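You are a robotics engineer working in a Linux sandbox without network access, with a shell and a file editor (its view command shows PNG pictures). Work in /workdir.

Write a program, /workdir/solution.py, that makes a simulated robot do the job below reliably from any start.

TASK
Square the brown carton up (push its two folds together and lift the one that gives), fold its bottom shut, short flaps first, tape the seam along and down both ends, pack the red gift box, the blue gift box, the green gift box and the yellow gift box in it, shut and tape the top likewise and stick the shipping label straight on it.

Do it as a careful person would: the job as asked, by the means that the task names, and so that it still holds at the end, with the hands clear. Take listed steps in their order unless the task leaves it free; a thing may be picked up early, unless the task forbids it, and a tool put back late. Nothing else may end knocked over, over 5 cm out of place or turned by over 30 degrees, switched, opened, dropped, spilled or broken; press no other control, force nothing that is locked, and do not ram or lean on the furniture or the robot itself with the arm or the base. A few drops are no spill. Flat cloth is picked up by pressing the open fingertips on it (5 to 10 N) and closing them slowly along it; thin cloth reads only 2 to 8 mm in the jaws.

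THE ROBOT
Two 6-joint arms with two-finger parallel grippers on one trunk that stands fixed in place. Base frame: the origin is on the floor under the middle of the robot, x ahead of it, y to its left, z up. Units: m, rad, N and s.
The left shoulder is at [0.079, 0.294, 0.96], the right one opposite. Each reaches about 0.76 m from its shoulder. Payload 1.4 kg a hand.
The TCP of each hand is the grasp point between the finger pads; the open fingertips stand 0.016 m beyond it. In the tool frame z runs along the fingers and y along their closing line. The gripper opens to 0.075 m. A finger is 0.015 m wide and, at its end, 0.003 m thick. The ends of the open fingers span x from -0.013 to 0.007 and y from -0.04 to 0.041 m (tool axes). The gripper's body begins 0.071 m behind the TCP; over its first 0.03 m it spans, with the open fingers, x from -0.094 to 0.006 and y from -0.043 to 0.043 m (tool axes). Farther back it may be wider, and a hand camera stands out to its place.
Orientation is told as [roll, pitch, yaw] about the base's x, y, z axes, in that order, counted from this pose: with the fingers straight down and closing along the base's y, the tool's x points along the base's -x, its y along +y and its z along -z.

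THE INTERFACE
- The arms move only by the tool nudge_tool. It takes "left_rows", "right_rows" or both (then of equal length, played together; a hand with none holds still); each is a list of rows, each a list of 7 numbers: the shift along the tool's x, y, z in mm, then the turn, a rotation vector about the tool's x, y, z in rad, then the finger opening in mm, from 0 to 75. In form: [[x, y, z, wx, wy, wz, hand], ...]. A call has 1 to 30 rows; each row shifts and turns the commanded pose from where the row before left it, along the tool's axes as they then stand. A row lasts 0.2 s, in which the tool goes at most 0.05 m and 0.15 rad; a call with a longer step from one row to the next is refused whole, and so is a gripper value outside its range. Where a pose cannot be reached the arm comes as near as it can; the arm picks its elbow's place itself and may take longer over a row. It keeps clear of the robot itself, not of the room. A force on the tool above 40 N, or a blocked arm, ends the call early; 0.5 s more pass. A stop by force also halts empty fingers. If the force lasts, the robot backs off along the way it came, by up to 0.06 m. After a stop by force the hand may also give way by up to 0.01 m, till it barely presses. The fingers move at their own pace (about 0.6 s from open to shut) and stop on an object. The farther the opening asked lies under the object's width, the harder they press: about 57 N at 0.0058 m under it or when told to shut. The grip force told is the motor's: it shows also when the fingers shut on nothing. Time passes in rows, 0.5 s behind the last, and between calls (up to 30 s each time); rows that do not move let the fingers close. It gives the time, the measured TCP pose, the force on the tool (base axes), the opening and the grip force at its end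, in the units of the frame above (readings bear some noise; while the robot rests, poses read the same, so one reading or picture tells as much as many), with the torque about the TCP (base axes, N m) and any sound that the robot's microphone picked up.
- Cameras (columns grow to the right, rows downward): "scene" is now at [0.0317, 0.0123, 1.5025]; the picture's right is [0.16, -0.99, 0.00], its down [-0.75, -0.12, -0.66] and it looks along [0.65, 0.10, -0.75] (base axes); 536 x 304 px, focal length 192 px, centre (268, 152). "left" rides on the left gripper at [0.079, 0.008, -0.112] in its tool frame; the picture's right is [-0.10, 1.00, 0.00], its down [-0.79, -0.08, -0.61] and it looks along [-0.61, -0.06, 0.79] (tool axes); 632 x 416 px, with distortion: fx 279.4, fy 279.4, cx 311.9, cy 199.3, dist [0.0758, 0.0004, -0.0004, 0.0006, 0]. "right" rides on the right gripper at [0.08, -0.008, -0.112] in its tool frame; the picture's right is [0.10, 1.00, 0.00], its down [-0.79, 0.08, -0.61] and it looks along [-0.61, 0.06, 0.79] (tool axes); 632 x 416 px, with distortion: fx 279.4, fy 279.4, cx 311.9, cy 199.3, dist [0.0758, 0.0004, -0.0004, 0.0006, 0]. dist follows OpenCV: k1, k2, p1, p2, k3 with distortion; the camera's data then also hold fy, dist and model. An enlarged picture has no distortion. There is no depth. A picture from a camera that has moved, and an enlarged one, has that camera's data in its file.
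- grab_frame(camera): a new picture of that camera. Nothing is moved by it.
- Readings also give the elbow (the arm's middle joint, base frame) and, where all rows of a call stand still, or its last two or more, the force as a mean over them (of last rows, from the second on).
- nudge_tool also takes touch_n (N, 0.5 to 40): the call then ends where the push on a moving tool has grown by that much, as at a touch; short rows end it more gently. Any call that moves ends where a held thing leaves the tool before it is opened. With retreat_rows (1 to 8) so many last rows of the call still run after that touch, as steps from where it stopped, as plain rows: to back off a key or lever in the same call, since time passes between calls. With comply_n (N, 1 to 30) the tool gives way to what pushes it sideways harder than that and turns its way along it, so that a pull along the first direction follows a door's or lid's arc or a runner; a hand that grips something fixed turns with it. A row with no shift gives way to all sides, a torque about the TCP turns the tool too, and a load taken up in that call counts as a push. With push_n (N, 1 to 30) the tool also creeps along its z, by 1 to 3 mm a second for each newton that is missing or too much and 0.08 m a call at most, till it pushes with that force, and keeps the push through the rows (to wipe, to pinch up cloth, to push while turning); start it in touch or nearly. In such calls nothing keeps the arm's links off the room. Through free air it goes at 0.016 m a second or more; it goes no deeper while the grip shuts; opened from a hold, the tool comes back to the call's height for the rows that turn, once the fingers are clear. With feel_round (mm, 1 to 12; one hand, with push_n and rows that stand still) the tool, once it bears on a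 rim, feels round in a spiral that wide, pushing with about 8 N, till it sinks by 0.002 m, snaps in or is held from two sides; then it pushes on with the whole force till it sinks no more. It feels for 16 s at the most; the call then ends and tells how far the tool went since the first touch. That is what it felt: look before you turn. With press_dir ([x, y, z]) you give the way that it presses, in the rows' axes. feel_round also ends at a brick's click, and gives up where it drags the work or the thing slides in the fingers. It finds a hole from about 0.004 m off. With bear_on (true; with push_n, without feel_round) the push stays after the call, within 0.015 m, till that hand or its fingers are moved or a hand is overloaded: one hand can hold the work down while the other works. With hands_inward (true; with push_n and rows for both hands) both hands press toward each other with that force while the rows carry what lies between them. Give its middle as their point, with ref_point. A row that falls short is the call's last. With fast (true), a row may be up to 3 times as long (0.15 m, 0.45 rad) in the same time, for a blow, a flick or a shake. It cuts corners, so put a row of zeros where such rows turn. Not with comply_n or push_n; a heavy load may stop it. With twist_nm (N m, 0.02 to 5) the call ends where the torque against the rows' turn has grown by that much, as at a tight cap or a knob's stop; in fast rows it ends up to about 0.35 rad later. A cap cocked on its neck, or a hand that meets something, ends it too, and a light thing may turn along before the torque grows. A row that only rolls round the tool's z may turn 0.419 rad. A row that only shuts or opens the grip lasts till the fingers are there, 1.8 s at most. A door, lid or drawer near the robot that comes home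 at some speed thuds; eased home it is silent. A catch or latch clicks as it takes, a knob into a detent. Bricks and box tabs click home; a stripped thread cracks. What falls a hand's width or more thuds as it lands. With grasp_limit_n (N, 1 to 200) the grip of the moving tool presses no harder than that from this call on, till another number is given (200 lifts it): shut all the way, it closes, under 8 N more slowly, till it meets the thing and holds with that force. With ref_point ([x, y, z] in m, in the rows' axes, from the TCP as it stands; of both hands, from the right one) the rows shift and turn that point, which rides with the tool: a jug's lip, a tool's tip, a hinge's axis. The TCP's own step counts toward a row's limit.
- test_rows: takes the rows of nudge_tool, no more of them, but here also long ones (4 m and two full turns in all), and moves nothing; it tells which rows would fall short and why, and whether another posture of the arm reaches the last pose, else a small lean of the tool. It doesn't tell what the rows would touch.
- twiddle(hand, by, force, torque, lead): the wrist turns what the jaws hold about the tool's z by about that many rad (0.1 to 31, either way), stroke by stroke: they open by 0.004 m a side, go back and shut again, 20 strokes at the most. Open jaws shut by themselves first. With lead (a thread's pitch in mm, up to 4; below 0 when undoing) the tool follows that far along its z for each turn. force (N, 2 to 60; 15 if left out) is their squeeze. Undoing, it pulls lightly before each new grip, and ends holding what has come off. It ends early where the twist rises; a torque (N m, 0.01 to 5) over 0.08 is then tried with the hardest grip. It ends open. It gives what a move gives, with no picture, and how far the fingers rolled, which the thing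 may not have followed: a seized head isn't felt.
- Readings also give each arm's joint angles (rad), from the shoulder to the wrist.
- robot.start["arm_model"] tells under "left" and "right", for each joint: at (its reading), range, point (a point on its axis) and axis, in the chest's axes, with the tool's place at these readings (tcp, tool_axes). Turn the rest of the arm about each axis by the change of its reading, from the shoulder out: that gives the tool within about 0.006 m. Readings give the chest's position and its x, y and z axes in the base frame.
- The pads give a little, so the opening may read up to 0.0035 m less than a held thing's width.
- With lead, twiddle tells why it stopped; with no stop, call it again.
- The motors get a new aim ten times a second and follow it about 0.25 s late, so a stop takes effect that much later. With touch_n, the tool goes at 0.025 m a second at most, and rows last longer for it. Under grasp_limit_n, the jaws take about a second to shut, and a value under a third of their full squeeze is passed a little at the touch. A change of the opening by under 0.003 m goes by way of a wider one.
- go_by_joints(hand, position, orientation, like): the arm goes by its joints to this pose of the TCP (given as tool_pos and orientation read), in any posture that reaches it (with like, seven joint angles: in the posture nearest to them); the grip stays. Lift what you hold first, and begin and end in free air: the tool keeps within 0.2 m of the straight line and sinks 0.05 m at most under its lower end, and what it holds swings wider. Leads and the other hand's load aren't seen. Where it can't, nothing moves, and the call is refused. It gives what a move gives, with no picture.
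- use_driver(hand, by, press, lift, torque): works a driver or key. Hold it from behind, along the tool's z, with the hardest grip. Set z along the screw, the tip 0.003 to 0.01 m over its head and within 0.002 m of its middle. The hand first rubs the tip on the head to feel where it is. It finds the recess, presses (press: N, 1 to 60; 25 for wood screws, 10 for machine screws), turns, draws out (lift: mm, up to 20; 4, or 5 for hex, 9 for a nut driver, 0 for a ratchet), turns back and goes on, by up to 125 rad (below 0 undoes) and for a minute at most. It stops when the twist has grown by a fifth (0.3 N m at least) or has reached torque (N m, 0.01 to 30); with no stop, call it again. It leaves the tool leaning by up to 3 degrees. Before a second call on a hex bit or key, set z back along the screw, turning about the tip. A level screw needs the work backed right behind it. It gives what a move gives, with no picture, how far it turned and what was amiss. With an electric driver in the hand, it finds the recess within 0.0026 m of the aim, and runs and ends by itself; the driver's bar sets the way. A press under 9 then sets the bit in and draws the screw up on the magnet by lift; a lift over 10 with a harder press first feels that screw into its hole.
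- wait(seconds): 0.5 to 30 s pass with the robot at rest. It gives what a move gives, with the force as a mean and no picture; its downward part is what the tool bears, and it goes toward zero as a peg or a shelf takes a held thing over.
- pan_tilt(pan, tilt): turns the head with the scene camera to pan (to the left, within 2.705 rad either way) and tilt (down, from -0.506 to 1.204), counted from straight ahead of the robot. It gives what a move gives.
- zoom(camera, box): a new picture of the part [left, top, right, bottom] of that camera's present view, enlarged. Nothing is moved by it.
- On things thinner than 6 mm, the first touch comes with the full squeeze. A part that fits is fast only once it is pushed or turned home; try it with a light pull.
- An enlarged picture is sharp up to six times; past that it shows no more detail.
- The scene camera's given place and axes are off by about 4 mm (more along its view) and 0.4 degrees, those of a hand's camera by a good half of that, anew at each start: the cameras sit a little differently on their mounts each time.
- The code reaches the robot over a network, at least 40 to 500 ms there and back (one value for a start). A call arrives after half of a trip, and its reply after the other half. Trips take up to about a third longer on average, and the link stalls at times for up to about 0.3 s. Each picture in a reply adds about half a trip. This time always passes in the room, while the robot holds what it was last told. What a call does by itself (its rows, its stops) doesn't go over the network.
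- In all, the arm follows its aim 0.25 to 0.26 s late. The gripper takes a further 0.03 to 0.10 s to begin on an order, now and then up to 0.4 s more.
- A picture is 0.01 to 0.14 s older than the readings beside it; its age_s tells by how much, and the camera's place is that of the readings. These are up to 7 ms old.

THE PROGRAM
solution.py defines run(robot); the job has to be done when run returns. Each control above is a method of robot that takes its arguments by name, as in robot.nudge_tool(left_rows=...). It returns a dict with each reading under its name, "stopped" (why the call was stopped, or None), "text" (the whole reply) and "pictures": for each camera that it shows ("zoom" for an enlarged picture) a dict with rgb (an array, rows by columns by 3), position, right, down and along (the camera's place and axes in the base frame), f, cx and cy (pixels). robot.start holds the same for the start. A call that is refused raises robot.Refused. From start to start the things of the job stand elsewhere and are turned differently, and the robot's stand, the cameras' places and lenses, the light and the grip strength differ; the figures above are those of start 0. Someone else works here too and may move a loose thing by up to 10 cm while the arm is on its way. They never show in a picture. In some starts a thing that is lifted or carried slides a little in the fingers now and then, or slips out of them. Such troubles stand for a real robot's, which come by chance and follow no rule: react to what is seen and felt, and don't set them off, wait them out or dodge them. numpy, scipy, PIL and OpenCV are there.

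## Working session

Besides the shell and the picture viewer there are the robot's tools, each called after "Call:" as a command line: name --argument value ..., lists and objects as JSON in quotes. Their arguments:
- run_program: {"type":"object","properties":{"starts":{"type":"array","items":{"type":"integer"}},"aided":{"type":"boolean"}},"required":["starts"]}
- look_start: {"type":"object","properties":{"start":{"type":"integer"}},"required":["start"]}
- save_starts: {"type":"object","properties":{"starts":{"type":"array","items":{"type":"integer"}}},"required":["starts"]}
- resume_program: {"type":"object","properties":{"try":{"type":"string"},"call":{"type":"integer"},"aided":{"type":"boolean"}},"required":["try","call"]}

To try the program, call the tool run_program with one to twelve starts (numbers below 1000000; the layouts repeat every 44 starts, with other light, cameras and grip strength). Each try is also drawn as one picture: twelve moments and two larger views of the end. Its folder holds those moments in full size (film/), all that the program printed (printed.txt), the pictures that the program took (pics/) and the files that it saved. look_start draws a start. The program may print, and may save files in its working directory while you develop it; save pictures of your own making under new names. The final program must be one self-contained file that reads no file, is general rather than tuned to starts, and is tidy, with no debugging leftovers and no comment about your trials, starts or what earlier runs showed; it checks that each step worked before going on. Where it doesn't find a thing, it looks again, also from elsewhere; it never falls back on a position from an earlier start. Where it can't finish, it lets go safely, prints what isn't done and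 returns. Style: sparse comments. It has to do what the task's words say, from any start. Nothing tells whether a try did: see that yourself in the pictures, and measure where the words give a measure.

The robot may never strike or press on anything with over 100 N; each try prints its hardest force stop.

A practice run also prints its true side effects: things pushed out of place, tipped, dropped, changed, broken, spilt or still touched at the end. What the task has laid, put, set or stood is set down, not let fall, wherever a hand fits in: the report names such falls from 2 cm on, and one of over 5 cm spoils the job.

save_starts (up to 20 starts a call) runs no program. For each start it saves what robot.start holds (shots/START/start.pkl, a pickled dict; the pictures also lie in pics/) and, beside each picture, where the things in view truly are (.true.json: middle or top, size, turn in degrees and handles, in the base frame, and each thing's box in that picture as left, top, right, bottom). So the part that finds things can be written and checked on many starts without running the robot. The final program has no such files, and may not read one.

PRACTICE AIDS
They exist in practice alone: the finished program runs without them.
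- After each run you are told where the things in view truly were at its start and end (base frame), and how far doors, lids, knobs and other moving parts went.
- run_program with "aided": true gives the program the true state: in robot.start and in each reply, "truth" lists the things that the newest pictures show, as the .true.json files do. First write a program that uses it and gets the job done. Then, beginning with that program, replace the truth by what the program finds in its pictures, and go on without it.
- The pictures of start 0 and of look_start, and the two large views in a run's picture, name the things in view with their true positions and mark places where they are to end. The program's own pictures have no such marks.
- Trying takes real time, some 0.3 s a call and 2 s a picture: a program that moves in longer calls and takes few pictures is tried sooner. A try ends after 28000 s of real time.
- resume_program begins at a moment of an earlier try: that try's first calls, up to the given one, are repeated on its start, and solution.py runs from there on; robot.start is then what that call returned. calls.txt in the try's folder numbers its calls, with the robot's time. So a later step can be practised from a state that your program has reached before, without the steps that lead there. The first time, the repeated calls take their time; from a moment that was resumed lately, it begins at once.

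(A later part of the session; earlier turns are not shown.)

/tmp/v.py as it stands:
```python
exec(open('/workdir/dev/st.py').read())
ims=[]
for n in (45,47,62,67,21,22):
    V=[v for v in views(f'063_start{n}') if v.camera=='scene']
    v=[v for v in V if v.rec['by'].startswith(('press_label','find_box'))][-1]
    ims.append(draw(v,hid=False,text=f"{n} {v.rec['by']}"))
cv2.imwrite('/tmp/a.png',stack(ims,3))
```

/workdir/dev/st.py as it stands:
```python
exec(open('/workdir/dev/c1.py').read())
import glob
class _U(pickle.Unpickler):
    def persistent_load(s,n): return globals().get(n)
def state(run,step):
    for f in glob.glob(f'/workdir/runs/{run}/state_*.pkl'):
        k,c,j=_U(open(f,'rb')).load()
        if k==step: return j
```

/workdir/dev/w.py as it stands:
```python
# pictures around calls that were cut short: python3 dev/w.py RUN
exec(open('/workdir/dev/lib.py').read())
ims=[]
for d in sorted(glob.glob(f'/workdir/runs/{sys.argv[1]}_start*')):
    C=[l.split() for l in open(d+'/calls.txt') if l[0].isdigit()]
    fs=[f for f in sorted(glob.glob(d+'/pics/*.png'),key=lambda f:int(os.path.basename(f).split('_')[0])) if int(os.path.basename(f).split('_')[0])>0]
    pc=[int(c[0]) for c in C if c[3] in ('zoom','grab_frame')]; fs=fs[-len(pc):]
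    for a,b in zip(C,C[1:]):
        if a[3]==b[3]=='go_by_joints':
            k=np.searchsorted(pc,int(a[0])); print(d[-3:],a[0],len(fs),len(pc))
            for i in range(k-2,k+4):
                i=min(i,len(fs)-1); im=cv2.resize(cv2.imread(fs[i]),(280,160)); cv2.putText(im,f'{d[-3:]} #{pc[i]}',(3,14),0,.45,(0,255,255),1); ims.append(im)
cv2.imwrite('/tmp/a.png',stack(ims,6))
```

Call:
run_program --starts '[212,213,214,215,216,217,218,219,220,221,222,223]'

```text
start 212: the program ran to its end; ended at 1364 s after 595 calls; force stops 0; side effects: none; picture: runs/094_start212/film.png
truly, at the start (base frame, m): brown carton middle [0.373, 0.084, 0.742], turned -89.0 degrees; red gift box middle [0.542, 0.272, 0.756], turned 58.0 degrees; brown carton inside top [0.333, 0.084, 0.818], turned -89.0 degrees; blue gift box middle [0.44, 0.399, 0.756], turned 14.0 degrees; green gift box middle [0.624, 0.116, 0.756], turned -11.0 degrees; yellow gift box middle [0.63, 0.443, 0.756], turned 162.0 degrees; shipping label middle [0.66, -0.17, 0.815], turned -111.0 degrees; brown carton back bottom flap middle [0.292, -0.067, 0.751], turned to 0.0 degrees (shut 90.0, open 0.0); brown carton back wall middle [0.376, -0.066, 0.751], turned to 178.0 degrees (shut 90.0, open 0.0); brown carton front bottom flap middle [0.289, 0.083, 0.742], turned to 0.0 degrees (shut 90.0, open 0.0); brown carton left bottom flap middle [0.292, 0.118, 0.748], turned to 0.0 degrees (shut 90.0, open 0.0); brown carton left wall middle [0.372, 0.119, 0.748], turned to 2.0 degrees (shut 90.0, open 0.0); brown carton back top flap middle [0.46, -0.064, 0.751], turned to 0.0 degrees (shut 90.0, open 0.0); brown carton front top flap middle [0.457, 0.086, 0.742], turned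 to 0.0 degrees (shut 90.0, open 0.0); brown carton left top flap middle [0.452, 0.121, 0.748], turned to 0.0 degrees (shut 90.0, open 0.0)
truly, at the end (base frame, m): brown carton middle [0.352, 0.118, 0.787], turned 23.0 degrees; yellow gift box middle [0.394, 0.088, 0.762], turned -66.0 degrees; shipping label middle [0.394, 0.02, 0.835], turned -67.0 degrees; brown carton front top flap middle [0.368, 0.083, 0.833], turned to 90.2 degrees (shut 90.0, open 0.0)
truly, parts that move: brown carton back bottom flap turns from 90 (shut) to 0 (open) degrees: 0 at the start, 0 to 90.3 on the way, 90 at the end; brown carton back wall turns from 90 (shut) to 0 (open) degrees: 178 at the start, 45 to 178 on the way, 90.2 at the end; brown carton front bottom flap turns from 90 (shut) to 0 (open) degrees: 0 at the start, 0 to 90.3 on the way, 90 at the end; brown carton left bottom flap turns from 90 (shut) to 0 (open) degrees: 0 at the start, 0 to 140.5 on the way, 89.7 at the end; brown carton left wall turns from 90 (shut) to 0 (open) degrees: 2 at the start, 2 to 135 on the way, 89.8 at the end; brown carton back top flap turns from 90 (shut) to 0 (open) degrees: 0 at the start, -1.4 to 90.3 on the way, 90.2 at the end; brown carton front top flap turns from 90 (shut) to 0 (open) degrees: 0 at the start, -2.8 to 90.3 on the way, 90.2 at the end; brown carton left top flap turns from 90 (shut) to 0 (open) degrees: 0 at the start, -1.5 to 120.5 on the way, 89.9 at the end
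The carton is packed, taped and labelled.

start 213: the program ran to its end; ended at 1132 s after 554 calls; force stops 0; side effects: none; picture: runs/094_start213/film.png
truly, at the start (base frame, m): brown carton middle [0.46, 0.085, 0.742], turned -90.0 degrees; red gift box middle [0.376, 0.271, 0.756], turned -27.0 degrees; brown carton inside top [0.42, 0.085, 0.818], turned -90.0 degrees; blue gift box middle [0.376, 0.481, 0.756], turned -45.0 degrees; green gift box middle [0.652, 0.331, 0.756], turned -91.0 degrees; yellow gift box middle [0.49, 0.479, 0.756], turned 166.0 degrees; shipping label middle [0.68, -0.27, 0.815], turned -90.0 degrees; brown carton back bottom flap middle [0.376, -0.065, 0.751], turned to 0.0 degrees (shut 90.0, open 0.0); brown carton front bottom flap middle [0.376, 0.085, 0.742], turned to 0.0 degrees (shut 90.0, open 0.0); brown carton left bottom flap middle [0.38, 0.12, 0.748], turned to 0.0 degrees (shut 90.0, open 0.0); brown carton back wall middle [0.46, -0.065, 0.751], turned to 178.0 degrees (shut 90.0, open 0.0); brown carton left wall middle [0.46, 0.12, 0.748], turned to 2.0 degrees (shut 90.0, open 0.0); brown carton back top flap middle [0.544, -0.065, 0.751], turned to 0.0 degrees (shut 90.0, open 0.0); brown carton front top flap middle [0.544, 0.085, 0.742], turned to 0.0 degrees (shut 90.0, open 0.0); brown carton left top flap middle [0.54, 0.12, 0.748], turned to 0.0 degrees (shut 90.0, open 0.0)
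truly, at the end (base frame, m): brown carton middle [0.374, 0.08, 0.787], turned 21.0 degrees; yellow gift box middle [0.417, 0.045, 0.762], turned -67.0 degrees; shipping label middle [0.413, -0.017, 0.835], turned -69.0 degrees; red tape gun middle [0.479, -0.382, 0.769], turned 10.0 degrees
truly, parts that move: brown carton back bottom flap turns from 90 (shut) to 0 (open) degrees: 0 at the start, -1.5 to 90.3 on the way, 90 at the end; brown carton front bottom flap turns from 90 (shut) to 0 (open) degrees: 0 at the start, -1.6 to 90.3 on the way, 90 at the end; brown carton left bottom flap turns from 90 (shut) to 0 (open) degrees: 0 at the start, 0 to 141.4 on the way, 89.7 at the end; brown carton back wall turns from 90 (shut) to 0 (open) degrees: 178 at the start, 45 to 178 on the way, 91.1 at the end; brown carton left wall turns from 90 (shut) to 0 (open) degrees: 2 at the start, 2 to 135 on the way, 88.9 at the end; brown carton back top flap turns from 90 (shut) to 0 (open) degrees: 0 at the start, -1.5 to 90.3 on the way, 90.3 at the end; brown carton front top flap turns from 90 (shut) to 0 (open) degrees: 0 at the start, -3.2 to 90.3 on the way, 90.2 at the end; brown carton left top flap turns from 90 (shut) to 0 (open) degrees: 0 at the start, -2 to 119.9 on the way, 90 at the end
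The carton is packed, taped and labelled.

start 214: the program ran to its end; ended at 1144 s after 578 calls; force stops 0; side effects: none; picture: runs/094_start214/film.png
truly, at the start (base frame, m): brown carton middle [0.345, 0.019, 0.742], turned -66.0 degrees; red gift box middle [0.352, 0.437, 0.756], turned -2.0 degrees; brown carton inside top [0.309, 0.003, 0.818], turned -66.0 degrees; blue gift box middle [0.33, 0.324, 0.756], turned 124.0 degrees; green gift box middle [0.472, 0.234, 0.756], turned -138.0 degrees; yellow gift box middle [0.526, 0.413, 0.756], turned 93.0 degrees; shipping label middle [0.622, -0.251, 0.815], turned -78.0 degrees; brown carton left bottom flap middle [0.258, 0.018, 0.748], turned to 0.0 degrees (shut 90.0, open 0.0); brown carton front bottom flap middle [0.269, -0.016, 0.742], turned to 0.0 degrees (shut 90.0, open 0.0); brown carton left wall middle [0.331, 0.051, 0.748], turned to 2.0 degrees (shut 90.0, open 0.0); brown carton back bottom flap middle [0.331, -0.152, 0.751], turned to 0.0 degrees (shut 90.0, open 0.0); brown carton back wall middle [0.408, -0.117, 0.751], turned to 178.0 degrees (shut 90.0, open 0.0); brown carton left top flap middle [0.404, 0.084, 0.748], turned to 0.0 degrees (shut 90.0, open 0.0); brown carton front top flap middle [0.422, 0.054, 0.742], turned to 0.0 degrees (shut 90.0, open 0.0); brown carton back top flap middle [0.484, -0.083, 0.751], turned to 0.0 degrees (shut 90.0, open 0.0); leaflet middle [0.715, 0.202, 0.873], turned -91.0 degrees
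truly, at the end (base frame, m): brown carton middle [0.37, 0.074, 0.787], turned 21.0 degrees; red gift box middle [0.359, -0.054, 0.763], turned 108.0 degrees; yellow gift box middle [0.413, 0.044, 0.762], turned -67.0 degrees; shipping label middle [0.408, -0.022, 0.835], turned -69.0 degrees; red tape gun middle [0.464, -0.463, 0.769], turned 21.0 degrees
truly, parts that move: brown carton left bottom flap turns from 90 (shut) to 0 (open) degrees: 0 at the start, 0 to 128.5 on the way, 89.7 at the end; brown carton front bottom flap turns from 90 (shut) to 0 (open) degrees: 0 at the start, -1.5 to 90.3 on the way, 90 at the end; brown carton left wall turns from 90 (shut) to 0 (open) degrees: 2 at the start, 2 to 135 on the way, 87.5 at the end; brown carton back bottom flap turns from 90 (shut) to 0 (open) degrees: 0 at the start, -1.5 to 90.3 on the way, 90 at the end; brown carton back wall turns from 90 (shut) to 0 (open) degrees: 178 at the start, 45 to 178 on the way, 92.5 at the end; brown carton left top flap turns from 90 (shut) to 0 (open) degrees: 0 at the start, -2.4 to 120.6 on the way, 89.9 at the end; brown carton front top flap turns from 90 (shut) to 0 (open) degrees: 0 at the start, -2.4 to 90.3 on the way, 90.2 at the end; brown carton back top flap turns from 90 (shut) to 0 (open) degrees: 0 at the start, -0.4 to 90.3 on the way, 90.2 at the end
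The carton is packed, taped and labelled.

start 215: the program ran to its end; ended at 1186 s after 578 calls; force stops 0; side effects: none; picture: runs/094_start215/film.png
truly, at the start (base frame, m): brown carton middle [0.398, -0.046, 0.742], turned -84.0 degrees; red gift box middle [0.538, 0.331, 0.756], turned -7.0 degrees; brown carton inside top [0.358, -0.05, 0.818], turned -84.0 degrees; blue gift box middle [0.301, 0.394, 0.756], turned 125.0 degrees; green gift box middle [0.541, 0.147, 0.756], turned 176.0 degrees; yellow gift box middle [0.426, 0.266, 0.756], turned 149.0 degrees; shipping label middle [0.615, -0.354, 0.815], turned -126.0 degrees; red tape gun middle [0.37, -0.496, 0.769], turned 13.0 degrees; brown carton right bottom flap middle [0.338, -0.238, 0.744], turned to -0.0 degrees (shut 90.0, open 0.0); brown carton back bottom flap middle [0.33, -0.204, 0.751], turned to 0.0 degrees (shut 90.0, open 0.0); brown carton right wall middle [0.417, -0.23, 0.744], turned to 2.0 degrees (shut 90.0, open 0.0); brown carton left bottom flap middle [0.315, -0.019, 0.748], turned to 0.0 degrees (shut 90.0, open 0.0); brown carton left wall middle [0.394, -0.011, 0.748], turned to 2.0 degrees (shut 90.0, open 0.0); brown carton back wall middle [0.414, -0.195, 0.751], turned to 178.0 degrees (shut 90.0, open 0.0); brown carton left top flap middle [0.474, -0.003, 0.748], turned to 0.0 degrees (shut 90.0, open 0.0); brown carton front bottom flap middle [0.314, -0.055, 0.742], turned to 0.0 degrees (shut 90.0, open 0.0)
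truly, at the end (base frame, m): brown carton middle [0.376, 0.07, 0.787], turned 20.0 degrees; yellow gift box middle [0.418, 0.036, 0.762], turned -67.0 degrees; shipping label middle [0.413, -0.029, 0.835], turned -70.0 degrees; red tape gun middle [0.367, -0.493, 0.769], turned 12.0 degrees
truly, parts that move: brown carton right bottom flap turns from 90 (shut) to 0 (open) degrees: -0 at the start, -0 to 129.2 on the way, 89.7 at the end; brown carton back bottom flap turns from 90 (shut) to 0 (open) degrees: 0 at the start, -1.5 to 90.3 on the way, 90 at the end; brown carton right wall turns from 90 (shut) to 0 (open) degrees: 2 at the start, 2 to 96.2 on the way, 87.4 at the end; brown carton left bottom flap turns from 90 (shut) to 0 (open) degrees: 0 at the start, 0 to 130.7 on the way, 89.7 at the end; brown carton left wall turns from 90 (shut) to 0 (open) degrees: 2 at the start, 2 to 135 on the way, 87.4 at the end; brown carton back wall turns from 90 (shut) to 0 (open) degrees: 178 at the start, 45 to 178 on the way, 92.6 at the end; brown carton left top flap turns from 90 (shut) to 0 (open) degrees: 0 at the start, -2.5 to 117.1 on the way, 89.9 at the end; brown carton front bottom flap turns from 90 (shut) to 0 (open) degrees: 0 at the start, -1.5 to 90.3 on the way, 90 at the end
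The carton is packed, taped and labelled.

start 216: the program ran to its end; ended at 1283 s after 610 calls; force stops 0; side effects: none; picture: runs/094_start216/film.png
truly, at the start (base frame, m): red gift box middle [0.438, 0.166, 0.756], turned 64.0 degrees; brown carton inside top [0.319, -0.078, 0.818], turned -5.0 degrees; blue gift box middle [0.305, 0.195, 0.756], turned -9.0 degrees; green gift box middle [0.373, 0.338, 0.756], turned 97.0 degrees; yellow gift box middle [0.549, 0.188, 0.756], turned -36.0 degrees; shipping label middle [0.556, -0.335, 0.815], turned -93.0 degrees; brown carton left bottom flap middle [0.281, -0.116, 0.748], turned to 0.0 degrees (shut 90.0, open 0.0); brown carton front bottom flap middle [0.315, -0.122, 0.742], turned to 0.0 degrees (shut 90.0, open 0.0); brown carton left wall middle [0.287, -0.036, 0.748], turned to 2.0 degrees (shut 90.0, open 0.0); brown carton back bottom flap middle [0.465, -0.134, 0.751], turned to 0.0 degrees (shut 90.0, open 0.0); brown carton left top flap middle [0.293, 0.044, 0.748], turned to 0.0 degrees (shut 90.0, open 0.0); brown carton back wall middle [0.471, -0.051, 0.751], turned to 178.0 degrees (shut 90.0, open 0.0); brown carton front top flap middle [0.329, 0.045, 0.742], turned to 0.0 degrees (shut 90.0, open 0.0); brown carton back top flap middle [0.478, 0.033, 0.751], turned to 0.0 degrees (shut 90.0, open 0.0); label feeder middle [0.582, -0.336, 0.777], turned -93.0 degrees; leaflet middle [0.723, -0.036, 0.873], turned -86.0 degrees
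truly, at the end (base frame, m): brown carton middle [0.381, 0.068, 0.787], turned 21.0 degrees; yellow gift box middle [0.419, 0.036, 0.762], turned -68.0 degrees; shipping label middle [0.417, -0.033, 0.835], turned -70.0 degrees
truly, parts that move: brown carton left bottom flap turns from 90 (shut) to 0 (open) degrees: 0 at the start, 0 to 130.8 on the way, 89.7 at the end; brown carton front bottom flap turns from 90 (shut) to 0 (open) degrees: 0 at the start, 0 to 90.4 on the way, 90 at the end; brown carton left wall turns from 90 (shut) to 0 (open) degrees: 2 at the start, 2 to 135 on the way, 89.3 at the end; brown carton back bottom flap turns from 90 (shut) to 0 (open) degrees: 0 at the start, 0 to 90.3 on the way, 90 at the end; brown carton left top flap turns from 90 (shut) to 0 (open) degrees: 0 at the start, -1.6 to 121.6 on the way, 89.7 at the end; brown carton back wall turns from 90 (shut) to 0 (open) degrees: 178 at the start, 45 to 178 on the way, 90.7 at the end; brown carton front top flap turns from 90 (shut) to 0 (open) degrees: 0 at the start, -2.7 to 89.8 on the way, 89.8 at the end; brown carton back top flap turns from 90 (shut) to 0 (open) degrees: 0 at the start, -0.7 to 90.3 on the way, 89.9 at the end
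The carton is packed, taped and labelled.

start 217: the program ran to its end; ended at 1211 s after 541 calls; force stops 0; side effects: none; picture: runs/094_start217/film.png
truly, at the start (base frame, m): brown carton middle [0.448, 0.123, 0.742], turned -58.0 degrees; red gift box middle [0.609, 0.358, 0.756], turned -95.0 degrees; brown carton inside top [0.414, 0.102, 0.818], turned -58.0 degrees; blue gift box middle [0.451, 0.372, 0.756], turned 172.0 degrees; green gift box middle [0.34, 0.33, 0.756], turned -30.0 degrees; yellow gift box middle [0.485, 0.53, 0.756], turned -180.0 degrees; shipping label middle [0.664, -0.173, 0.815], turned -67.0 degrees; brown carton left bottom flap middle [0.361, 0.11, 0.748], turned to 0.0 degrees (shut 90.0, open 0.0); brown carton front bottom flap middle [0.377, 0.079, 0.742], turned to 0.0 degrees (shut 90.0, open 0.0); brown carton back bottom flap middle [0.457, -0.048, 0.751], turned to 0.0 degrees (shut 90.0, open 0.0); brown carton left wall middle [0.429, 0.153, 0.748], turned to 2.0 degrees (shut 90.0, open 0.0); brown carton back wall middle [0.528, -0.003, 0.751], turned to 178.0 degrees (shut 90.0, open 0.0); brown carton left top flap middle [0.496, 0.196, 0.748], turned to 0.0 degrees (shut 90.0, open 0.0); brown carton front top flap middle [0.518, 0.168, 0.742], turned to 0.0 degrees (shut 90.0, open 0.0); brown carton back top flap middle [0.599, 0.042, 0.751], turned to 0.0 degrees (shut 90.0, open 0.0)
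truly, at the end (base frame, m): brown carton middle [0.375, 0.074, 0.787], turned 21.0 degrees; yellow gift box middle [0.42, 0.042, 0.763], turned 112.0 degrees; shipping label middle [0.414, -0.018, 0.835], turned -69.0 degrees
truly, parts that move: brown carton left bottom flap turns from 90 (shut) to 0 (open) degrees: 0 at the start, 0 to 133.8 on the way, 89.7 at the end; brown carton front bottom flap turns from 90 (shut) to 0 (open) degrees: 0 at the start, -0.2 to 90.3 on the way, 90 at the end; brown carton back bottom flap turns from 90 (shut) to 0 (open) degrees: 0 at the start, 0 to 90.3 on the way, 90 at the end; brown carton left wall turns from 90 (shut) to 0 (open) degrees: 2 at the start, 2 to 135 on the way, 88 at the end; brown carton back wall turns from 90 (shut) to 0 (open) degrees: 178 at the start, 45 to 178 on the way, 92 at the end; brown carton left top flap turns from 90 (shut) to 0 (open) degrees: 0 at the start, -2.4 to 122.9 on the way, 90 at the end; brown carton front top flap turns from 90 (shut) to 0 (open) degrees: 0 at the start, -3.4 to 90.3 on the way, 90.2 at the end; brown carton back top flap turns from 90 (shut) to 0 (open) degrees: 0 at the start, -0.8 to 90.3 on the way, 90.3 at the end
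The carton is packed, taped and labelled.

start 218: the program ran to its end; ended at 1124 s after 568 calls; force stops 0; side effects: none; picture: runs/094_start218/film.png
truly, at the start (base frame, m): brown carton middle [0.3, -0.018, 0.742], turned -82.0 degrees; red gift box middle [0.289, 0.243, 0.756], turned -114.0 degrees; brown carton inside top [0.261, -0.023, 0.818], turned -82.0 degrees; blue gift box middle [0.496, 0.281, 0.756], turned -117.0 degrees; green gift box middle [0.506, 0.154, 0.756], turned -60.0 degrees; yellow gift box middle [0.327, 0.464, 0.756], turned -114.0 degrees; shipping label middle [0.598, -0.265, 0.815], turned -117.0 degrees; brown carton left wall middle [0.295, 0.017, 0.748], turned to 2.0 degrees (shut 90.0, open 0.0); brown carton left bottom flap middle [0.216, 0.005, 0.748], turned to 0.0 degrees (shut 90.0, open 0.0); brown carton front bottom flap middle [0.217, -0.03, 0.742], turned to 0.0 degrees (shut 90.0, open 0.0); brown carton back wall middle [0.322, -0.166, 0.751], turned to 178.0 degrees (shut 90.0, open 0.0); brown carton back bottom flap middle [0.239, -0.178, 0.751], turned to 0.0 degrees (shut 90.0, open 0.0); brown carton left top flap middle [0.374, 0.028, 0.748], turned to 0.0 degrees (shut 90.0, open 0.0); brown carton front top flap middle [0.383, -0.006, 0.742], turned to 0.0 degrees (shut 90.0, open 0.0); brown carton back top flap middle [0.405, -0.154, 0.751], turned to 0.0 degrees (shut 90.0, open 0.0); leaflet middle [0.707, 0.141, 0.873], turned -94.0 degrees
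truly, at the end (base frame, m): brown carton middle [0.369, 0.074, 0.787], turned 20.0 degrees; yellow gift box middle [0.415, 0.044, 0.763], turned 112.0 degrees; shipping label middle [0.403, -0.026, 0.835], turned -69.0 degrees; red tape gun middle [0.423, -0.459, 0.769], turned -8.0 degrees
truly, parts that move: brown carton left wall turns from 90 (shut) to 0 (open) degrees: 2 at the start, 2 to 135 on the way, 88.8 at the end; brown carton left bottom flap turns from 90 (shut) to 0 (open) degrees: 0 at the start, 0 to 136.5 on the way, 89.7 at the end; brown carton front bottom flap turns from 90 (shut) to 0 (open) degrees: 0 at the start, -1.5 to 90.3 on the way, 90 at the end; brown carton back wall turns from 90 (shut) to 0 (open) degrees: 178 at the start, 45 to 178 on the way, 91.2 at the end; brown carton back bottom flap turns from 90 (shut) to 0 (open) degrees: 0 at the start, -1.5 to 90.3 on the way, 90 at the end; brown carton left top flap turns from 90 (shut) to 0 (open) degrees: 0 at the start, -1.8 to 117.4 on the way, 89.9 at the end; brown carton front top flap turns from 90 (shut) to 0 (open) degrees: 0 at the start, -2.3 to 90.3 on the way, 90.2 at the end; brown carton back top flap turns from 90 (shut) to 0 (open) degrees: 0 at the start, -1.6 to 90.3 on the way, 90.2 at the end
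The carton is packed, taped and labelled.

start 219: the program ran to its end; ended at 1382 s after 562 calls; force stops 0; side effects: none; picture: runs/094_start219/film.png
truly, at the start (base frame, m): brown carton middle [0.41, 0.085, 0.742], turned -90.0 degrees; red gift box middle [0.327, 0.241, 0.756], turned 86.0 degrees; brown carton inside top [0.37, 0.085, 0.818], turned -90.0 degrees; blue gift box middle [0.322, 0.452, 0.756], turned -112.0 degrees; green gift box middle [0.617, 0.278, 0.756], turned 123.0 degrees; yellow gift box middle [0.64, 0.14, 0.756], turned -163.0 degrees; shipping label middle [0.63, -0.27, 0.815], turned -90.0 degrees; brown carton left bottom flap middle [0.33, 0.12, 0.748], turned to 0.0 degrees (shut 90.0, open 0.0); brown carton back bottom flap middle [0.326, -0.065, 0.751], turned to 0.0 degrees (shut 90.0, open 0.0); brown carton left wall middle [0.41, 0.12, 0.748], turned to 2.0 degrees (shut 90.0, open 0.0); brown carton front bottom flap middle [0.326, 0.085, 0.742], turned to 0.0 degrees (shut 90.0, open 0.0); brown carton back wall middle [0.41, -0.065, 0.751], turned to 178.0 degrees (shut 90.0, open 0.0); brown carton left top flap middle [0.49, 0.12, 0.748], turned to 0.0 degrees (shut 90.0, open 0.0); brown carton front top flap middle [0.494, 0.085, 0.742], turned to 0.0 degrees (shut 90.0, open 0.0); brown carton back top flap middle [0.494, -0.065, 0.751], turned to 0.0 degrees (shut 90.0, open 0.0); red tape gun middle [0.434, -0.381, 0.769], turned 10.0 degrees
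truly, at the end (base frame, m): brown carton middle [0.374, 0.077, 0.787], turned 21.0 degrees; yellow gift box middle [0.411, 0.043, 0.762], turned -68.0 degrees; shipping label middle [0.415, -0.016, 0.835], turned -68.0 degrees; red tape gun middle [0.437, -0.386, 0.769], turned 10.0 degrees
truly, parts that move: brown carton left bottom flap turns from 90 (shut) to 0 (open) degrees: 0 at the start, 0 to 139.1 on the way, 89.7 at the end; brown carton back bottom flap turns from 90 (shut) to 0 (open) degrees: 0 at the start, 0 to 90.3 on the way, 90 at the end; brown carton left wall turns from 90 (shut) to 0 (open) degrees: 2 at the start, 2 to 135 on the way, 89.1 at the end; brown carton front bottom flap turns from 90 (shut) to 0 (open) degrees: 0 at the start, -0.4 to 90.3 on the way, 90 at the end; brown carton back wall turns from 90 (shut) to 0 (open) degrees: 178 at the start, 45 to 178 on the way, 90.9 at the end; brown carton left top flap turns from 90 (shut) to 0 (open) degrees: 0 at the start, -1.9 to 118.5 on the way, 90 at the end; brown carton front top flap turns from 90 (shut) to 0 (open) degrees: 0 at the start, -3.4 to 90.3 on the way, 90.2 at the end; brown carton back top flap turns from 90 (shut) to 0 (open) degrees: 0 at the start, -0.9 to 90.3 on the way, 90.3 at the end
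The carton is packed, taped and labelled.

start 220: the program ran to its end; ended at 1327 s after 608 calls; force stops 0; side effects: none; picture: runs/094_start220/film.png
truly, at the start (base frame, m): brown carton middle [0.473, 0.026, 0.742], turned -83.0 degrees; red gift box middle [0.431, 0.24, 0.756], turned -108.0 degrees; brown carton inside top [0.433, 0.021, 0.818], turned -83.0 degrees; blue gift box middle [0.441, 0.378, 0.756], turned 86.0 degrees; green gift box middle [0.575, 0.186, 0.756], turned 89.0 degrees; yellow gift box middle [0.538, 0.314, 0.756], turned -4.0 degrees; shipping label middle [0.743, -0.279, 0.815], turned -99.0 degrees; brown carton left bottom flap middle [0.389, 0.052, 0.748], turned to 0.0 degrees (shut 90.0, open 0.0); brown carton left wall middle [0.469, 0.061, 0.748], turned to 2.0 degrees (shut 90.0, open 0.0); brown carton front bottom flap middle [0.389, 0.016, 0.742], turned to 0.0 degrees (shut 90.0, open 0.0); brown carton left top flap middle [0.548, 0.07, 0.748], turned to 0.0 degrees (shut 90.0, open 0.0); brown carton right bottom flap middle [0.415, -0.167, 0.744], turned to -0.0 degrees (shut 90.0, open 0.0); red tape gun middle [0.557, -0.456, 0.769], turned 3.0 degrees; brown carton back bottom flap middle [0.407, -0.133, 0.751], turned to 0.0 degrees (shut 90.0, open 0.0); brown carton front top flap middle [0.556, 0.036, 0.742], turned to 0.0 degrees (shut 90.0, open 0.0); brown carton back wall middle [0.49, -0.123, 0.751], turned to 178.0 degrees (shut 90.0, open 0.0)
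truly, at the end (base frame, m): brown carton middle [0.379, 0.076, 0.787], turned 23.0 degrees; yellow gift box middle [0.421, 0.045, 0.762], turned 115.0 degrees; shipping label middle [0.422, -0.016, 0.835], turned -67.0 degrees
truly, parts that move: brown carton left bottom flap turns from 90 (shut) to 0 (open) degrees: 0 at the start, 0 to 133.9 on the way, 89.7 at the end; brown carton left wall turns from 90 (shut) to 0 (open) degrees: 2 at the start, 2 to 135 on the way, 88.3 at the end; brown carton front bottom flap turns from 90 (shut) to 0 (open) degrees: 0 at the start, -0.5 to 90.3 on the way, 90 at the end; brown carton left top flap turns from 90 (shut) to 0 (open) degrees: 0 at the start, -2.2 to 120.1 on the way, 90 at the end; brown carton right bottom flap turns from 90 (shut) to 0 (open) degrees: -0 at the start, -0 to 133.3 on the way, 89.7 at the end; brown carton back bottom flap turns from 90 (shut) to 0 (open) degrees: 0 at the start, -0.1 to 90.3 on the way, 90 at the end; brown carton front top flap turns from 90 (shut) to 0 (open) degrees: 0 at the start, -2.2 to 90.3 on the way, 90.2 at the end; brown carton back wall turns from 90 (shut) to 0 (open) degrees: 178 at the start, 45 to 178 on the way, 91.7 at the end
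Could not tape the bottom: the tape does not take hold.
The carton is packed, taped and labelled.

start 221: the program ran to its end; ended at 1313 s after 599 calls; force stops 0; side effects: none; picture: runs/094_start221/film.png
truly, at the start (base frame, m): brown carton middle [0.46, -0.015, 0.742], turned -90.0 degrees; red gift box middle [0.641, 0.076, 0.756], turned -118.0 degrees; brown carton inside top [0.42, -0.015, 0.818], turned -90.0 degrees; blue gift box middle [0.428, 0.309, 0.756], turned 133.0 degrees; green gift box middle [0.363, 0.186, 0.756], turned -14.0 degrees; yellow gift box middle [0.493, 0.156, 0.756], turned -106.0 degrees; shipping label middle [0.68, -0.37, 0.815], turned -90.0 degrees; brown carton left bottom flap middle [0.38, 0.02, 0.748], turned to 0.0 degrees (shut 90.0, open 0.0); brown carton front bottom flap middle [0.376, -0.015, 0.742], turned to 0.0 degrees (shut 90.0, open 0.0); brown carton back bottom flap middle [0.376, -0.165, 0.751], turned to 0.0 degrees (shut 90.0, open 0.0); brown carton left wall middle [0.46, 0.02, 0.748], turned to 2.0 degrees (shut 90.0, open 0.0); brown carton back wall middle [0.46, -0.165, 0.751], turned to 178.0 degrees (shut 90.0, open 0.0); brown carton left top flap middle [0.54, 0.02, 0.748], turned to 0.0 degrees (shut 90.0, open 0.0); brown carton front top flap middle [0.544, -0.015, 0.742], turned to 0.0 degrees (shut 90.0, open 0.0); brown carton back top flap middle [0.544, -0.165, 0.751], turned to 0.0 degrees (shut 90.0, open 0.0)
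truly, at the end (base frame, m): brown carton middle [0.366, 0.074, 0.787], turned 21.0 degrees; yellow gift box middle [0.411, 0.041, 0.762], turned -66.0 degrees; shipping label middle [0.409, -0.018, 0.835], turned -69.0 degrees
truly, parts that move: brown carton left bottom flap turns from 90 (shut) to 0 (open) degrees: 0 at the start, 0 to 135 on the way, 89.7 at the end; brown carton front bottom flap turns from 90 (shut) to 0 (open) degrees: 0 at the start, -0.9 to 90.3 on the way, 90 at the end; brown carton back bottom flap turns from 90 (shut) to 0 (open) degrees: 0 at the start, 0 to 90.3 on the way, 90 at the end; brown carton left wall turns from 90 (shut) to 0 (open) degrees: 2 at the start, 2 to 135 on the way, 87.4 at the end; brown carton back wall turns from 90 (shut) to 0 (open) degrees: 178 at the start, 45 to 178 on the way, 92.6 at the end; brown carton left top flap turns from 90 (shut) to 0 (open) degrees: 0 at the start, -2.4 to 122.2 on the way, 90 at the end; brown carton front top flap turns from 90 (shut) to 0 (open) degrees: 0 at the start, -2.8 to 90.3 on the way, 90.2 at the end; brown carton back top flap turns from 90 (shut) to 0 (open) degrees: 0 at the start, -1.4 to 90.3 on the way, 90.3 at the end
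The carton is packed, taped and labelled.

start 222: the program ran to its end; ended at 1159 s after 583 calls; force stops 0; side effects: none; picture: runs/094_start222/film.png
truly, at the start (base frame, m): brown carton middle [0.36, 0.085, 0.742], turned -90.0 degrees; red gift box middle [0.539, 0.101, 0.756], turned 111.0 degrees; brown carton inside top [0.32, 0.085, 0.818], turned -90.0 degrees; blue gift box middle [0.543, 0.271, 0.756], turned -169.0 degrees; green gift box middle [0.304, 0.26, 0.756], turned -80.0 degrees; yellow gift box middle [0.408, 0.466, 0.756], turned -123.0 degrees; shipping label middle [0.58, -0.27, 0.815], turned -90.0 degrees; brown carton back bottom flap middle [0.276, -0.065, 0.751], turned to 0.0 degrees (shut 90.0, open 0.0); brown carton back wall middle [0.36, -0.065, 0.751], turned to 178.0 degrees (shut 90.0, open 0.0); brown carton front bottom flap middle [0.276, 0.085, 0.742], turned to 0.0 degrees (shut 90.0, open 0.0); brown carton left bottom flap middle [0.28, 0.12, 0.748], turned to 0.0 degrees (shut 90.0, open 0.0); brown carton left wall middle [0.36, 0.12, 0.748], turned to 2.0 degrees (shut 90.0, open 0.0); brown carton back top flap middle [0.444, -0.065, 0.751], turned to 0.0 degrees (shut 90.0, open 0.0); brown carton left top flap middle [0.44, 0.12, 0.748], turned to 0.0 degrees (shut 90.0, open 0.0); brown carton front top flap middle [0.444, 0.085, 0.742], turned to 0.0 degrees (shut 90.0, open 0.0); red tape gun middle [0.384, -0.381, 0.769], turned 10.0 degrees
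truly, at the end (base frame, m): brown carton middle [0.37, 0.068, 0.787], turned 21.0 degrees; yellow gift box middle [0.413, 0.038, 0.762], turned 113.0 degrees; shipping label middle [0.408, -0.031, 0.835], turned -69.0 degrees; red tape gun middle [0.383, -0.383, 0.769], turned 10.0 degrees
truly, parts that move: brown carton back bottom flap turns from 90 (shut) to 0 (open) degrees: 0 at the start, -0.7 to 90.3 on the way, 90 at the end; brown carton back wall turns from 90 (shut) to 0 (open) degrees: 178 at the start, 45 to 178 on the way, 92.6 at the end; brown carton front bottom flap turns from 90 (shut) to 0 (open) degrees: 0 at the start, -0.8 to 90.3 on the way, 90 at the end; brown carton left bottom flap turns from 90 (shut) to 0 (open) degrees: 0 at the start, 0 to 135.9 on the way, 89.7 at the end; brown carton left wall turns from 90 (shut) to 0 (open) degrees: 2 at the start, 2 to 135 on the way, 87.4 at the end; brown carton back top flap turns from 90 (shut) to 0 (open) degrees: 0 at the start, -1 to 90.3 on the way, 90.2 at the end; brown carton left top flap turns from 90 (shut) to 0 (open) degrees: 0 at the start, -2.6 to 119.2 on the way, 89.9 at the end; brown carton front top flap turns from 90 (shut) to 0 (open) degrees: 0 at the start, -3.2 to 90.3 on the way, 90.2 at the end
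The carton is packed, taped and labelled.

start 223: the program ran to its end; ended at 1146 s after 558 calls; force stops 0; side effects: none; picture: runs/094_start223/film.png
truly, at the start (base frame, m): brown carton middle [0.51, -0.015, 0.742], turned -90.0 degrees; red gift box middle [0.39, 0.347, 0.756], turned -70.0 degrees; brown carton inside top [0.47, -0.015, 0.818], turned -90.0 degrees; blue gift box middle [0.49, 0.346, 0.756], turned -169.0 degrees; green gift box middle [0.702, 0.083, 0.756], turned 136.0 degrees; yellow gift box middle [0.57, 0.179, 0.756], turned -36.0 degrees; shipping label middle [0.73, -0.37, 0.815], turned -90.0 degrees; brown carton front bottom flap middle [0.426, -0.015, 0.742], turned to 0.0 degrees (shut 90.0, open 0.0); brown carton back bottom flap middle [0.426, -0.165, 0.751], turned to 0.0 degrees (shut 90.0, open 0.0); brown carton left bottom flap middle [0.43, 0.02, 0.748], turned to 0.0 degrees (shut 90.0, open 0.0); brown carton left wall middle [0.51, 0.02, 0.748], turned to 2.0 degrees (shut 90.0, open 0.0); brown carton back wall middle [0.51, -0.165, 0.751], turned to 178.0 degrees (shut 90.0, open 0.0); brown carton left top flap middle [0.59, 0.02, 0.748], turned to 0.0 degrees (shut 90.0, open 0.0); brown carton front top flap middle [0.594, -0.015, 0.742], turned to 0.0 degrees (shut 90.0, open 0.0); brown carton back top flap middle [0.594, -0.165, 0.751], turned to 0.0 degrees (shut 90.0, open 0.0)
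truly, at the end (base frame, m): brown carton middle [0.382, 0.072, 0.787], turned 21.0 degrees; yellow gift box middle [0.42, 0.036, 0.762], turned -67.0 degrees; shipping label middle [0.422, -0.028, 0.835], turned -69.0 degrees
truly, parts that move: brown carton front bottom flap turns from 90 (shut) to 0 (open) degrees: 0 at the start, -0.4 to 90.3 on the way, 90 at the end; brown carton back bottom flap turns from 90 (shut) to 0 (open) degrees: 0 at the start, 0 to 90.3 on the way, 90 at the end; brown carton left bottom flap turns from 90 (shut) to 0 (open) degrees: 0 at the start, 0 to 131 on the way, 89.7 at the end; brown carton left wall turns from 90 (shut) to 0 (open) degrees: 2 at the start, 2 to 135 on the way, 88.1 at the end; brown carton back wall turns from 90 (shut) to 0 (open) degrees: 178 at the start, 45 to 178 on the way, 91.9 at the end; brown carton left top flap turns from 90 (shut) to 0 (open) degrees: 0 at the start, -2 to 118.6 on the way, 89.9 at the end; brown carton front top flap turns from 90 (shut) to 0 (open) degrees: 0 at the start, -2.5 to 90.3 on the way, 90.2 at the end; brown carton back top flap turns from 90 (shut) to 0 (open) degrees: 0 at the start, -1.4 to 90.3 on the way, 90.2 at the end
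The carton is packed, taped and labelled.
```

```bash
cd /workdir; rm -f /tmp/a.png /tmp/b.png; python3 dev/v.py 094; cp /tmp/a.png /tmp/b.png; rm -f /tmp/a.png; python3 dev/w.py 094
```

```text
215 348 138 138
221 347 148 148
```

View /tmp/b.png

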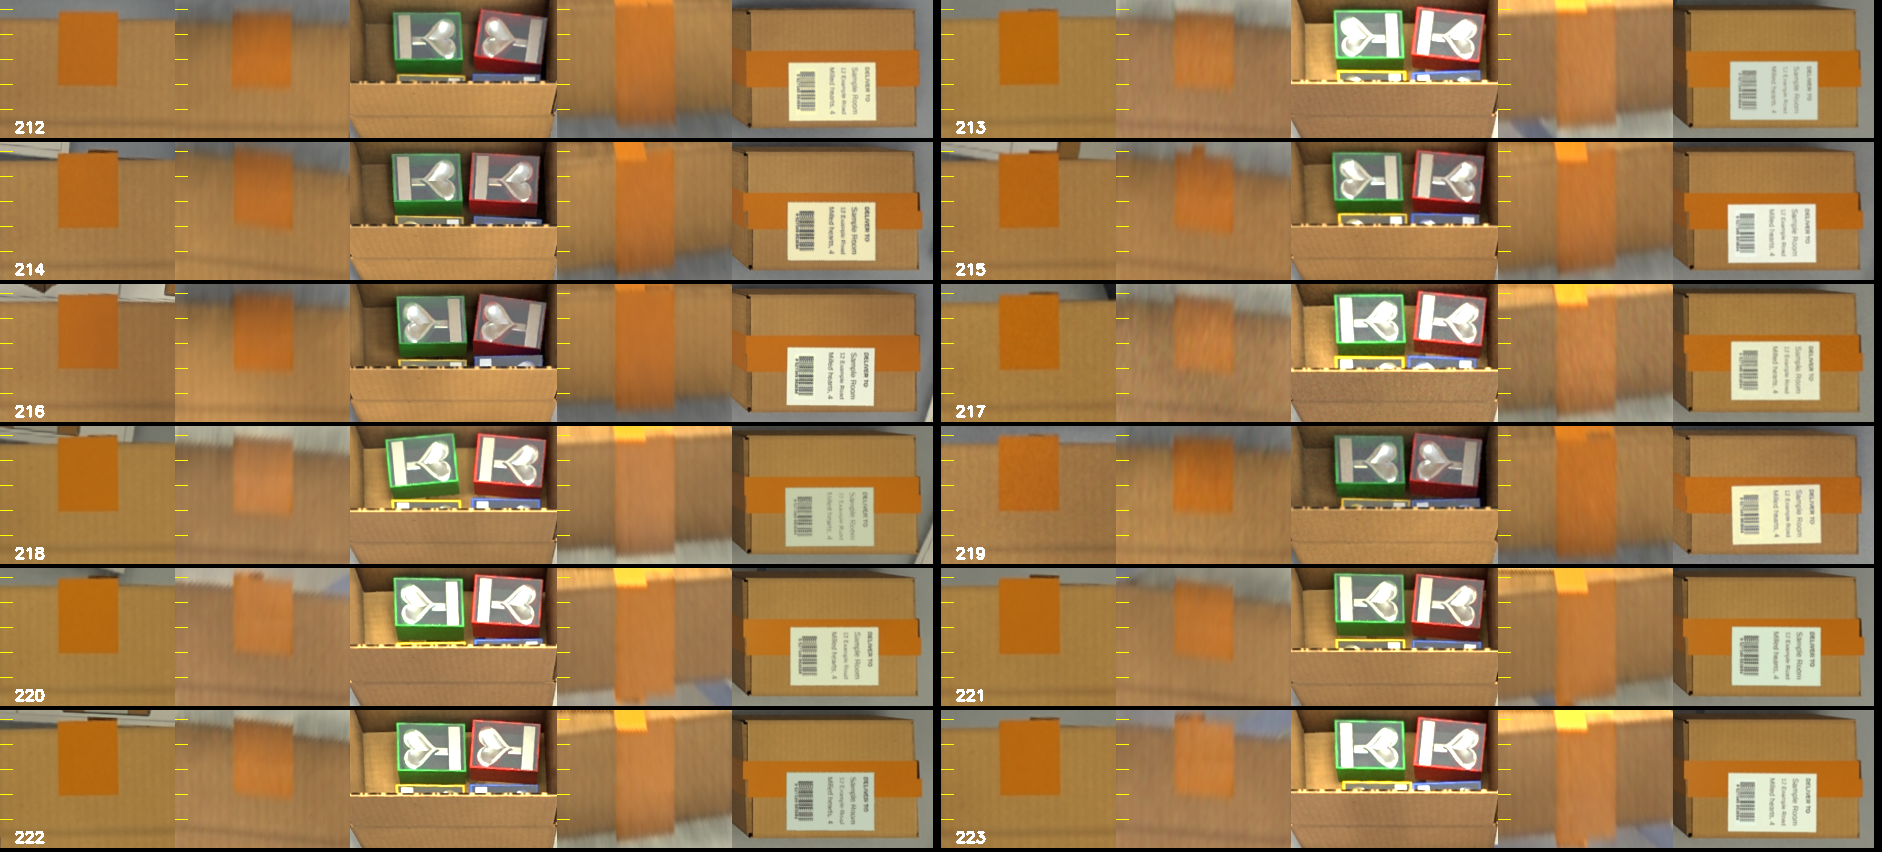

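View /tmp/a.png

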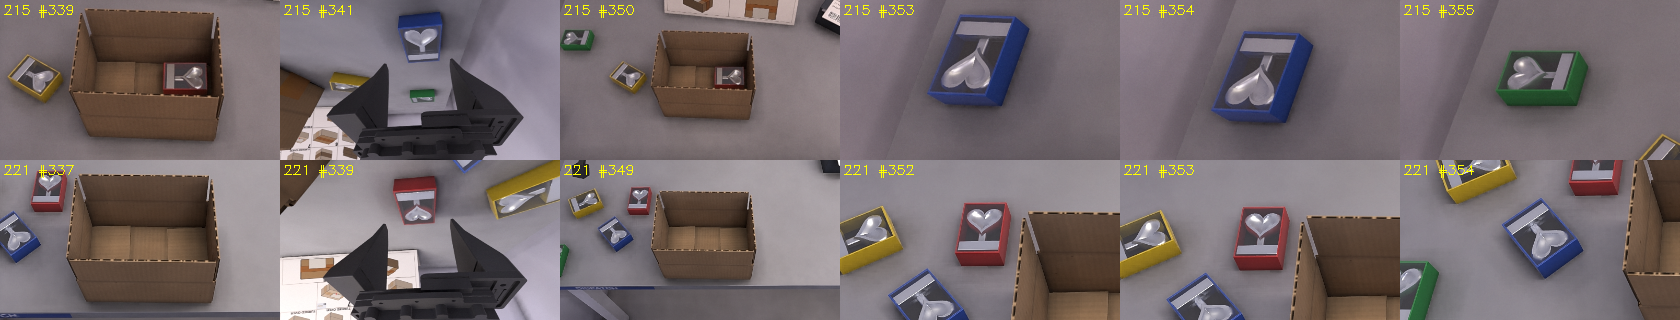

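```bash
cd /workdir && cmp solution.py solution_093.py && echo same && wc solution.py && cat dev/w.py && ls
```

```text
same
  2178  13066 109747 solution.py
# pictures around calls that were cut short: python3 dev/w.py RUN
exec(open('/workdir/dev/lib.py').read())
ims=[]
for d in sorted(glob.glob(f'/workdir/runs/{sys.argv[1]}_start*')):
    C=[l.split() for l in open(d+'/calls.txt') if l[0].isdigit()]
    fs=[f for f in sorted(glob.glob(d+'/pics/*.png'),key=lambda f:int(os.path.basename(f).split('_')[0])) if int(os.path.basename(f).split('_')[0])>0]
    pc=[int(c[0]) for c in C if c[3] in ('zoom','grab_frame')]; fs=fs[-len(pc):]
    for a,b in zip(C,C[1:]):
        if a[3]==b[3]=='go_by_joints':
            k=np.searchsorted(pc,int(a[0])); print(d[-3:],a[0],len(fs),len(pc))
            for i in range(k-2,k+4):
                i=min(i,len(fs)-1); im=cv2.resize(cv2.imread(fs[i]),(280,160)); cv2.putText(im,f'{d[-3:]} #{pc[i]}',(3,14),0,.45,(0,255,255),1); ims.append(im)
cv2.imwrite('/tmp/a.png',stack(ims,6))
dev
m.png
m2.png
pics
runs
shots
solution.py
solution_069.py
solution_079.py
solution_087.py
solution_093.py
src
src_bak_047
src_bak_055
src_bak_059
src_bak_063
src_bak_069
src_bak_079
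src_bak_087
src_bak_093
start0
```

```bash
cd /workdir && for s in 215 221; do d=$(ls -d runs/094_start$s*); echo == $d; ls $d; awk '$1>=338 && $1<=353' $d/calls.txt | cut -c1-220; cat $d/printed.txt; done; echo; for d in runs/093_start* runs/094_start*; do echo "$d: $(tr '\n' '|' < $d/printed.txt | cut -c1-300)"; done; python3 dev/w.py 093
```

```text
== runs/094_start215
calls.txt
film
film.png
pics
printed.txt
solution.py
338 678.2 s zoom
339 678.8 s zoom
340 682.9 s nudge_tool
341 683.0 s grab_frame
342 685.4 s nudge_tool
343 686.7 s nudge_tool
344 688.8 s nudge_tool
345 690.5 s nudge_tool
346 692.0 s nudge_tool
347 694.2 s nudge_tool
348 695.0 s go_by_joints
349 696.0 s go_by_joints
350 696.1 s zoom
351 700.6 s nudge_tool
352 705.2 s nudge_tool
353 705.3 s zoom
The carton is packed, taped and labelled.
== runs/094_start221
calls.txt
film
film.png
pics
printed.txt
solution.py
338 724.4 s nudge_tool
339 724.7 s grab_frame
340 727.2 s nudge_tool
341 728.7 s nudge_tool
342 730.2 s nudge_tool
343 732.4 s nudge_tool
344 734.4 s nudge_tool
345 735.9 s nudge_tool
346 738.6 s nudge_tool
347 739.5 s go_by_joints
348 740.5 s go_by_joints
349 740.8 s zoom
350 745.9 s nudge_tool
351 750.2 s nudge_tool
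352 750.4 s zoom
353 751.2 s zoom
The carton is packed, taped and labelled.

runs/093_start199: The carton is packed, taped and labelled.|
runs/093_start200: The carton is packed, taped and labelled.|
runs/093_start201: The carton is packed, taped and labelled.|
runs/093_start202: The carton is packed, taped and labelled.|
runs/093_start203: The carton is packed, taped and labelled.|
runs/093_start204: The carton is packed, taped and labelled.|
runs/093_start205: The carton is packed, taped and labelled.|
runs/093_start206: The carton is packed, taped and labelled.|
runs/093_start208: The carton is packed, taped and labelled.|
runs/093_start209: The carton is packed, taped and labelled.|
runs/093_start210: The carton is packed, taped and labelled.|
runs/093_start211: The carton is packed, taped and labelled.|
runs/094_start212: The carton is packed, taped and labelled.|
runs/094_start213: The carton is packed, taped and labelled.|
runs/094_start214: The carton is packed, taped and labelled.|
runs/094_start215: The carton is packed, taped and labelled.|
runs/094_start216: The carton is packed, taped and labelled.|
runs/094_start217: The carton is packed, taped and labelled.|
runs/094_start218: The carton is packed, taped and labelled.|
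runs/094_start219: The carton is packed, taped and labelled.|
runs/094_start220: Could not tape the bottom: the tape does not take hold.|The carton is packed, taped and labelled.|
runs/094_start221: The carton is packed, taped and labelled.|
runs/094_start222: The carton is packed, taped and labelled.|
runs/094_start223: The carton is packed, taped and labelled.|
200 263 156 156
200 323 156 156
```

```bash
cd /workdir && grep -n "go_by_joints\|Lost\|Slip\|slip" solution.py | head -40; n=$(grep -n "def .*gift" solution.py); echo "$n"
```

```text
366:            self.read(self.robot.go_by_joints(hand=arm.side, position=arm.command[:3, 3].tolist(), orientation=orientation.tolist(), like=arm.angles))
1303:        """Whether a gift box that has slipped out of the fingers is in the carton. The table is searched first."""
1499:            raise Trouble("the carton has slipped out of the hands")
1671:            raise Trouble("the tape gun has slipped out of the fingers")
1941:                raise Trouble("the roller has slipped over the carton's edge")
747:def gift_patches(view, colour, z):
754:def gift_fit(view, name, T, floor, tipping=0.001, doubt=0.0):
765:def gift_in(view, colour, where):
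781:def gift_near(view, colour, T, others):
1042:    def find_gift(self, colour):
1047:    def update_gifts(self):
1188:    def holds_gift(self):
1261:    def clear_gifts(self):
```

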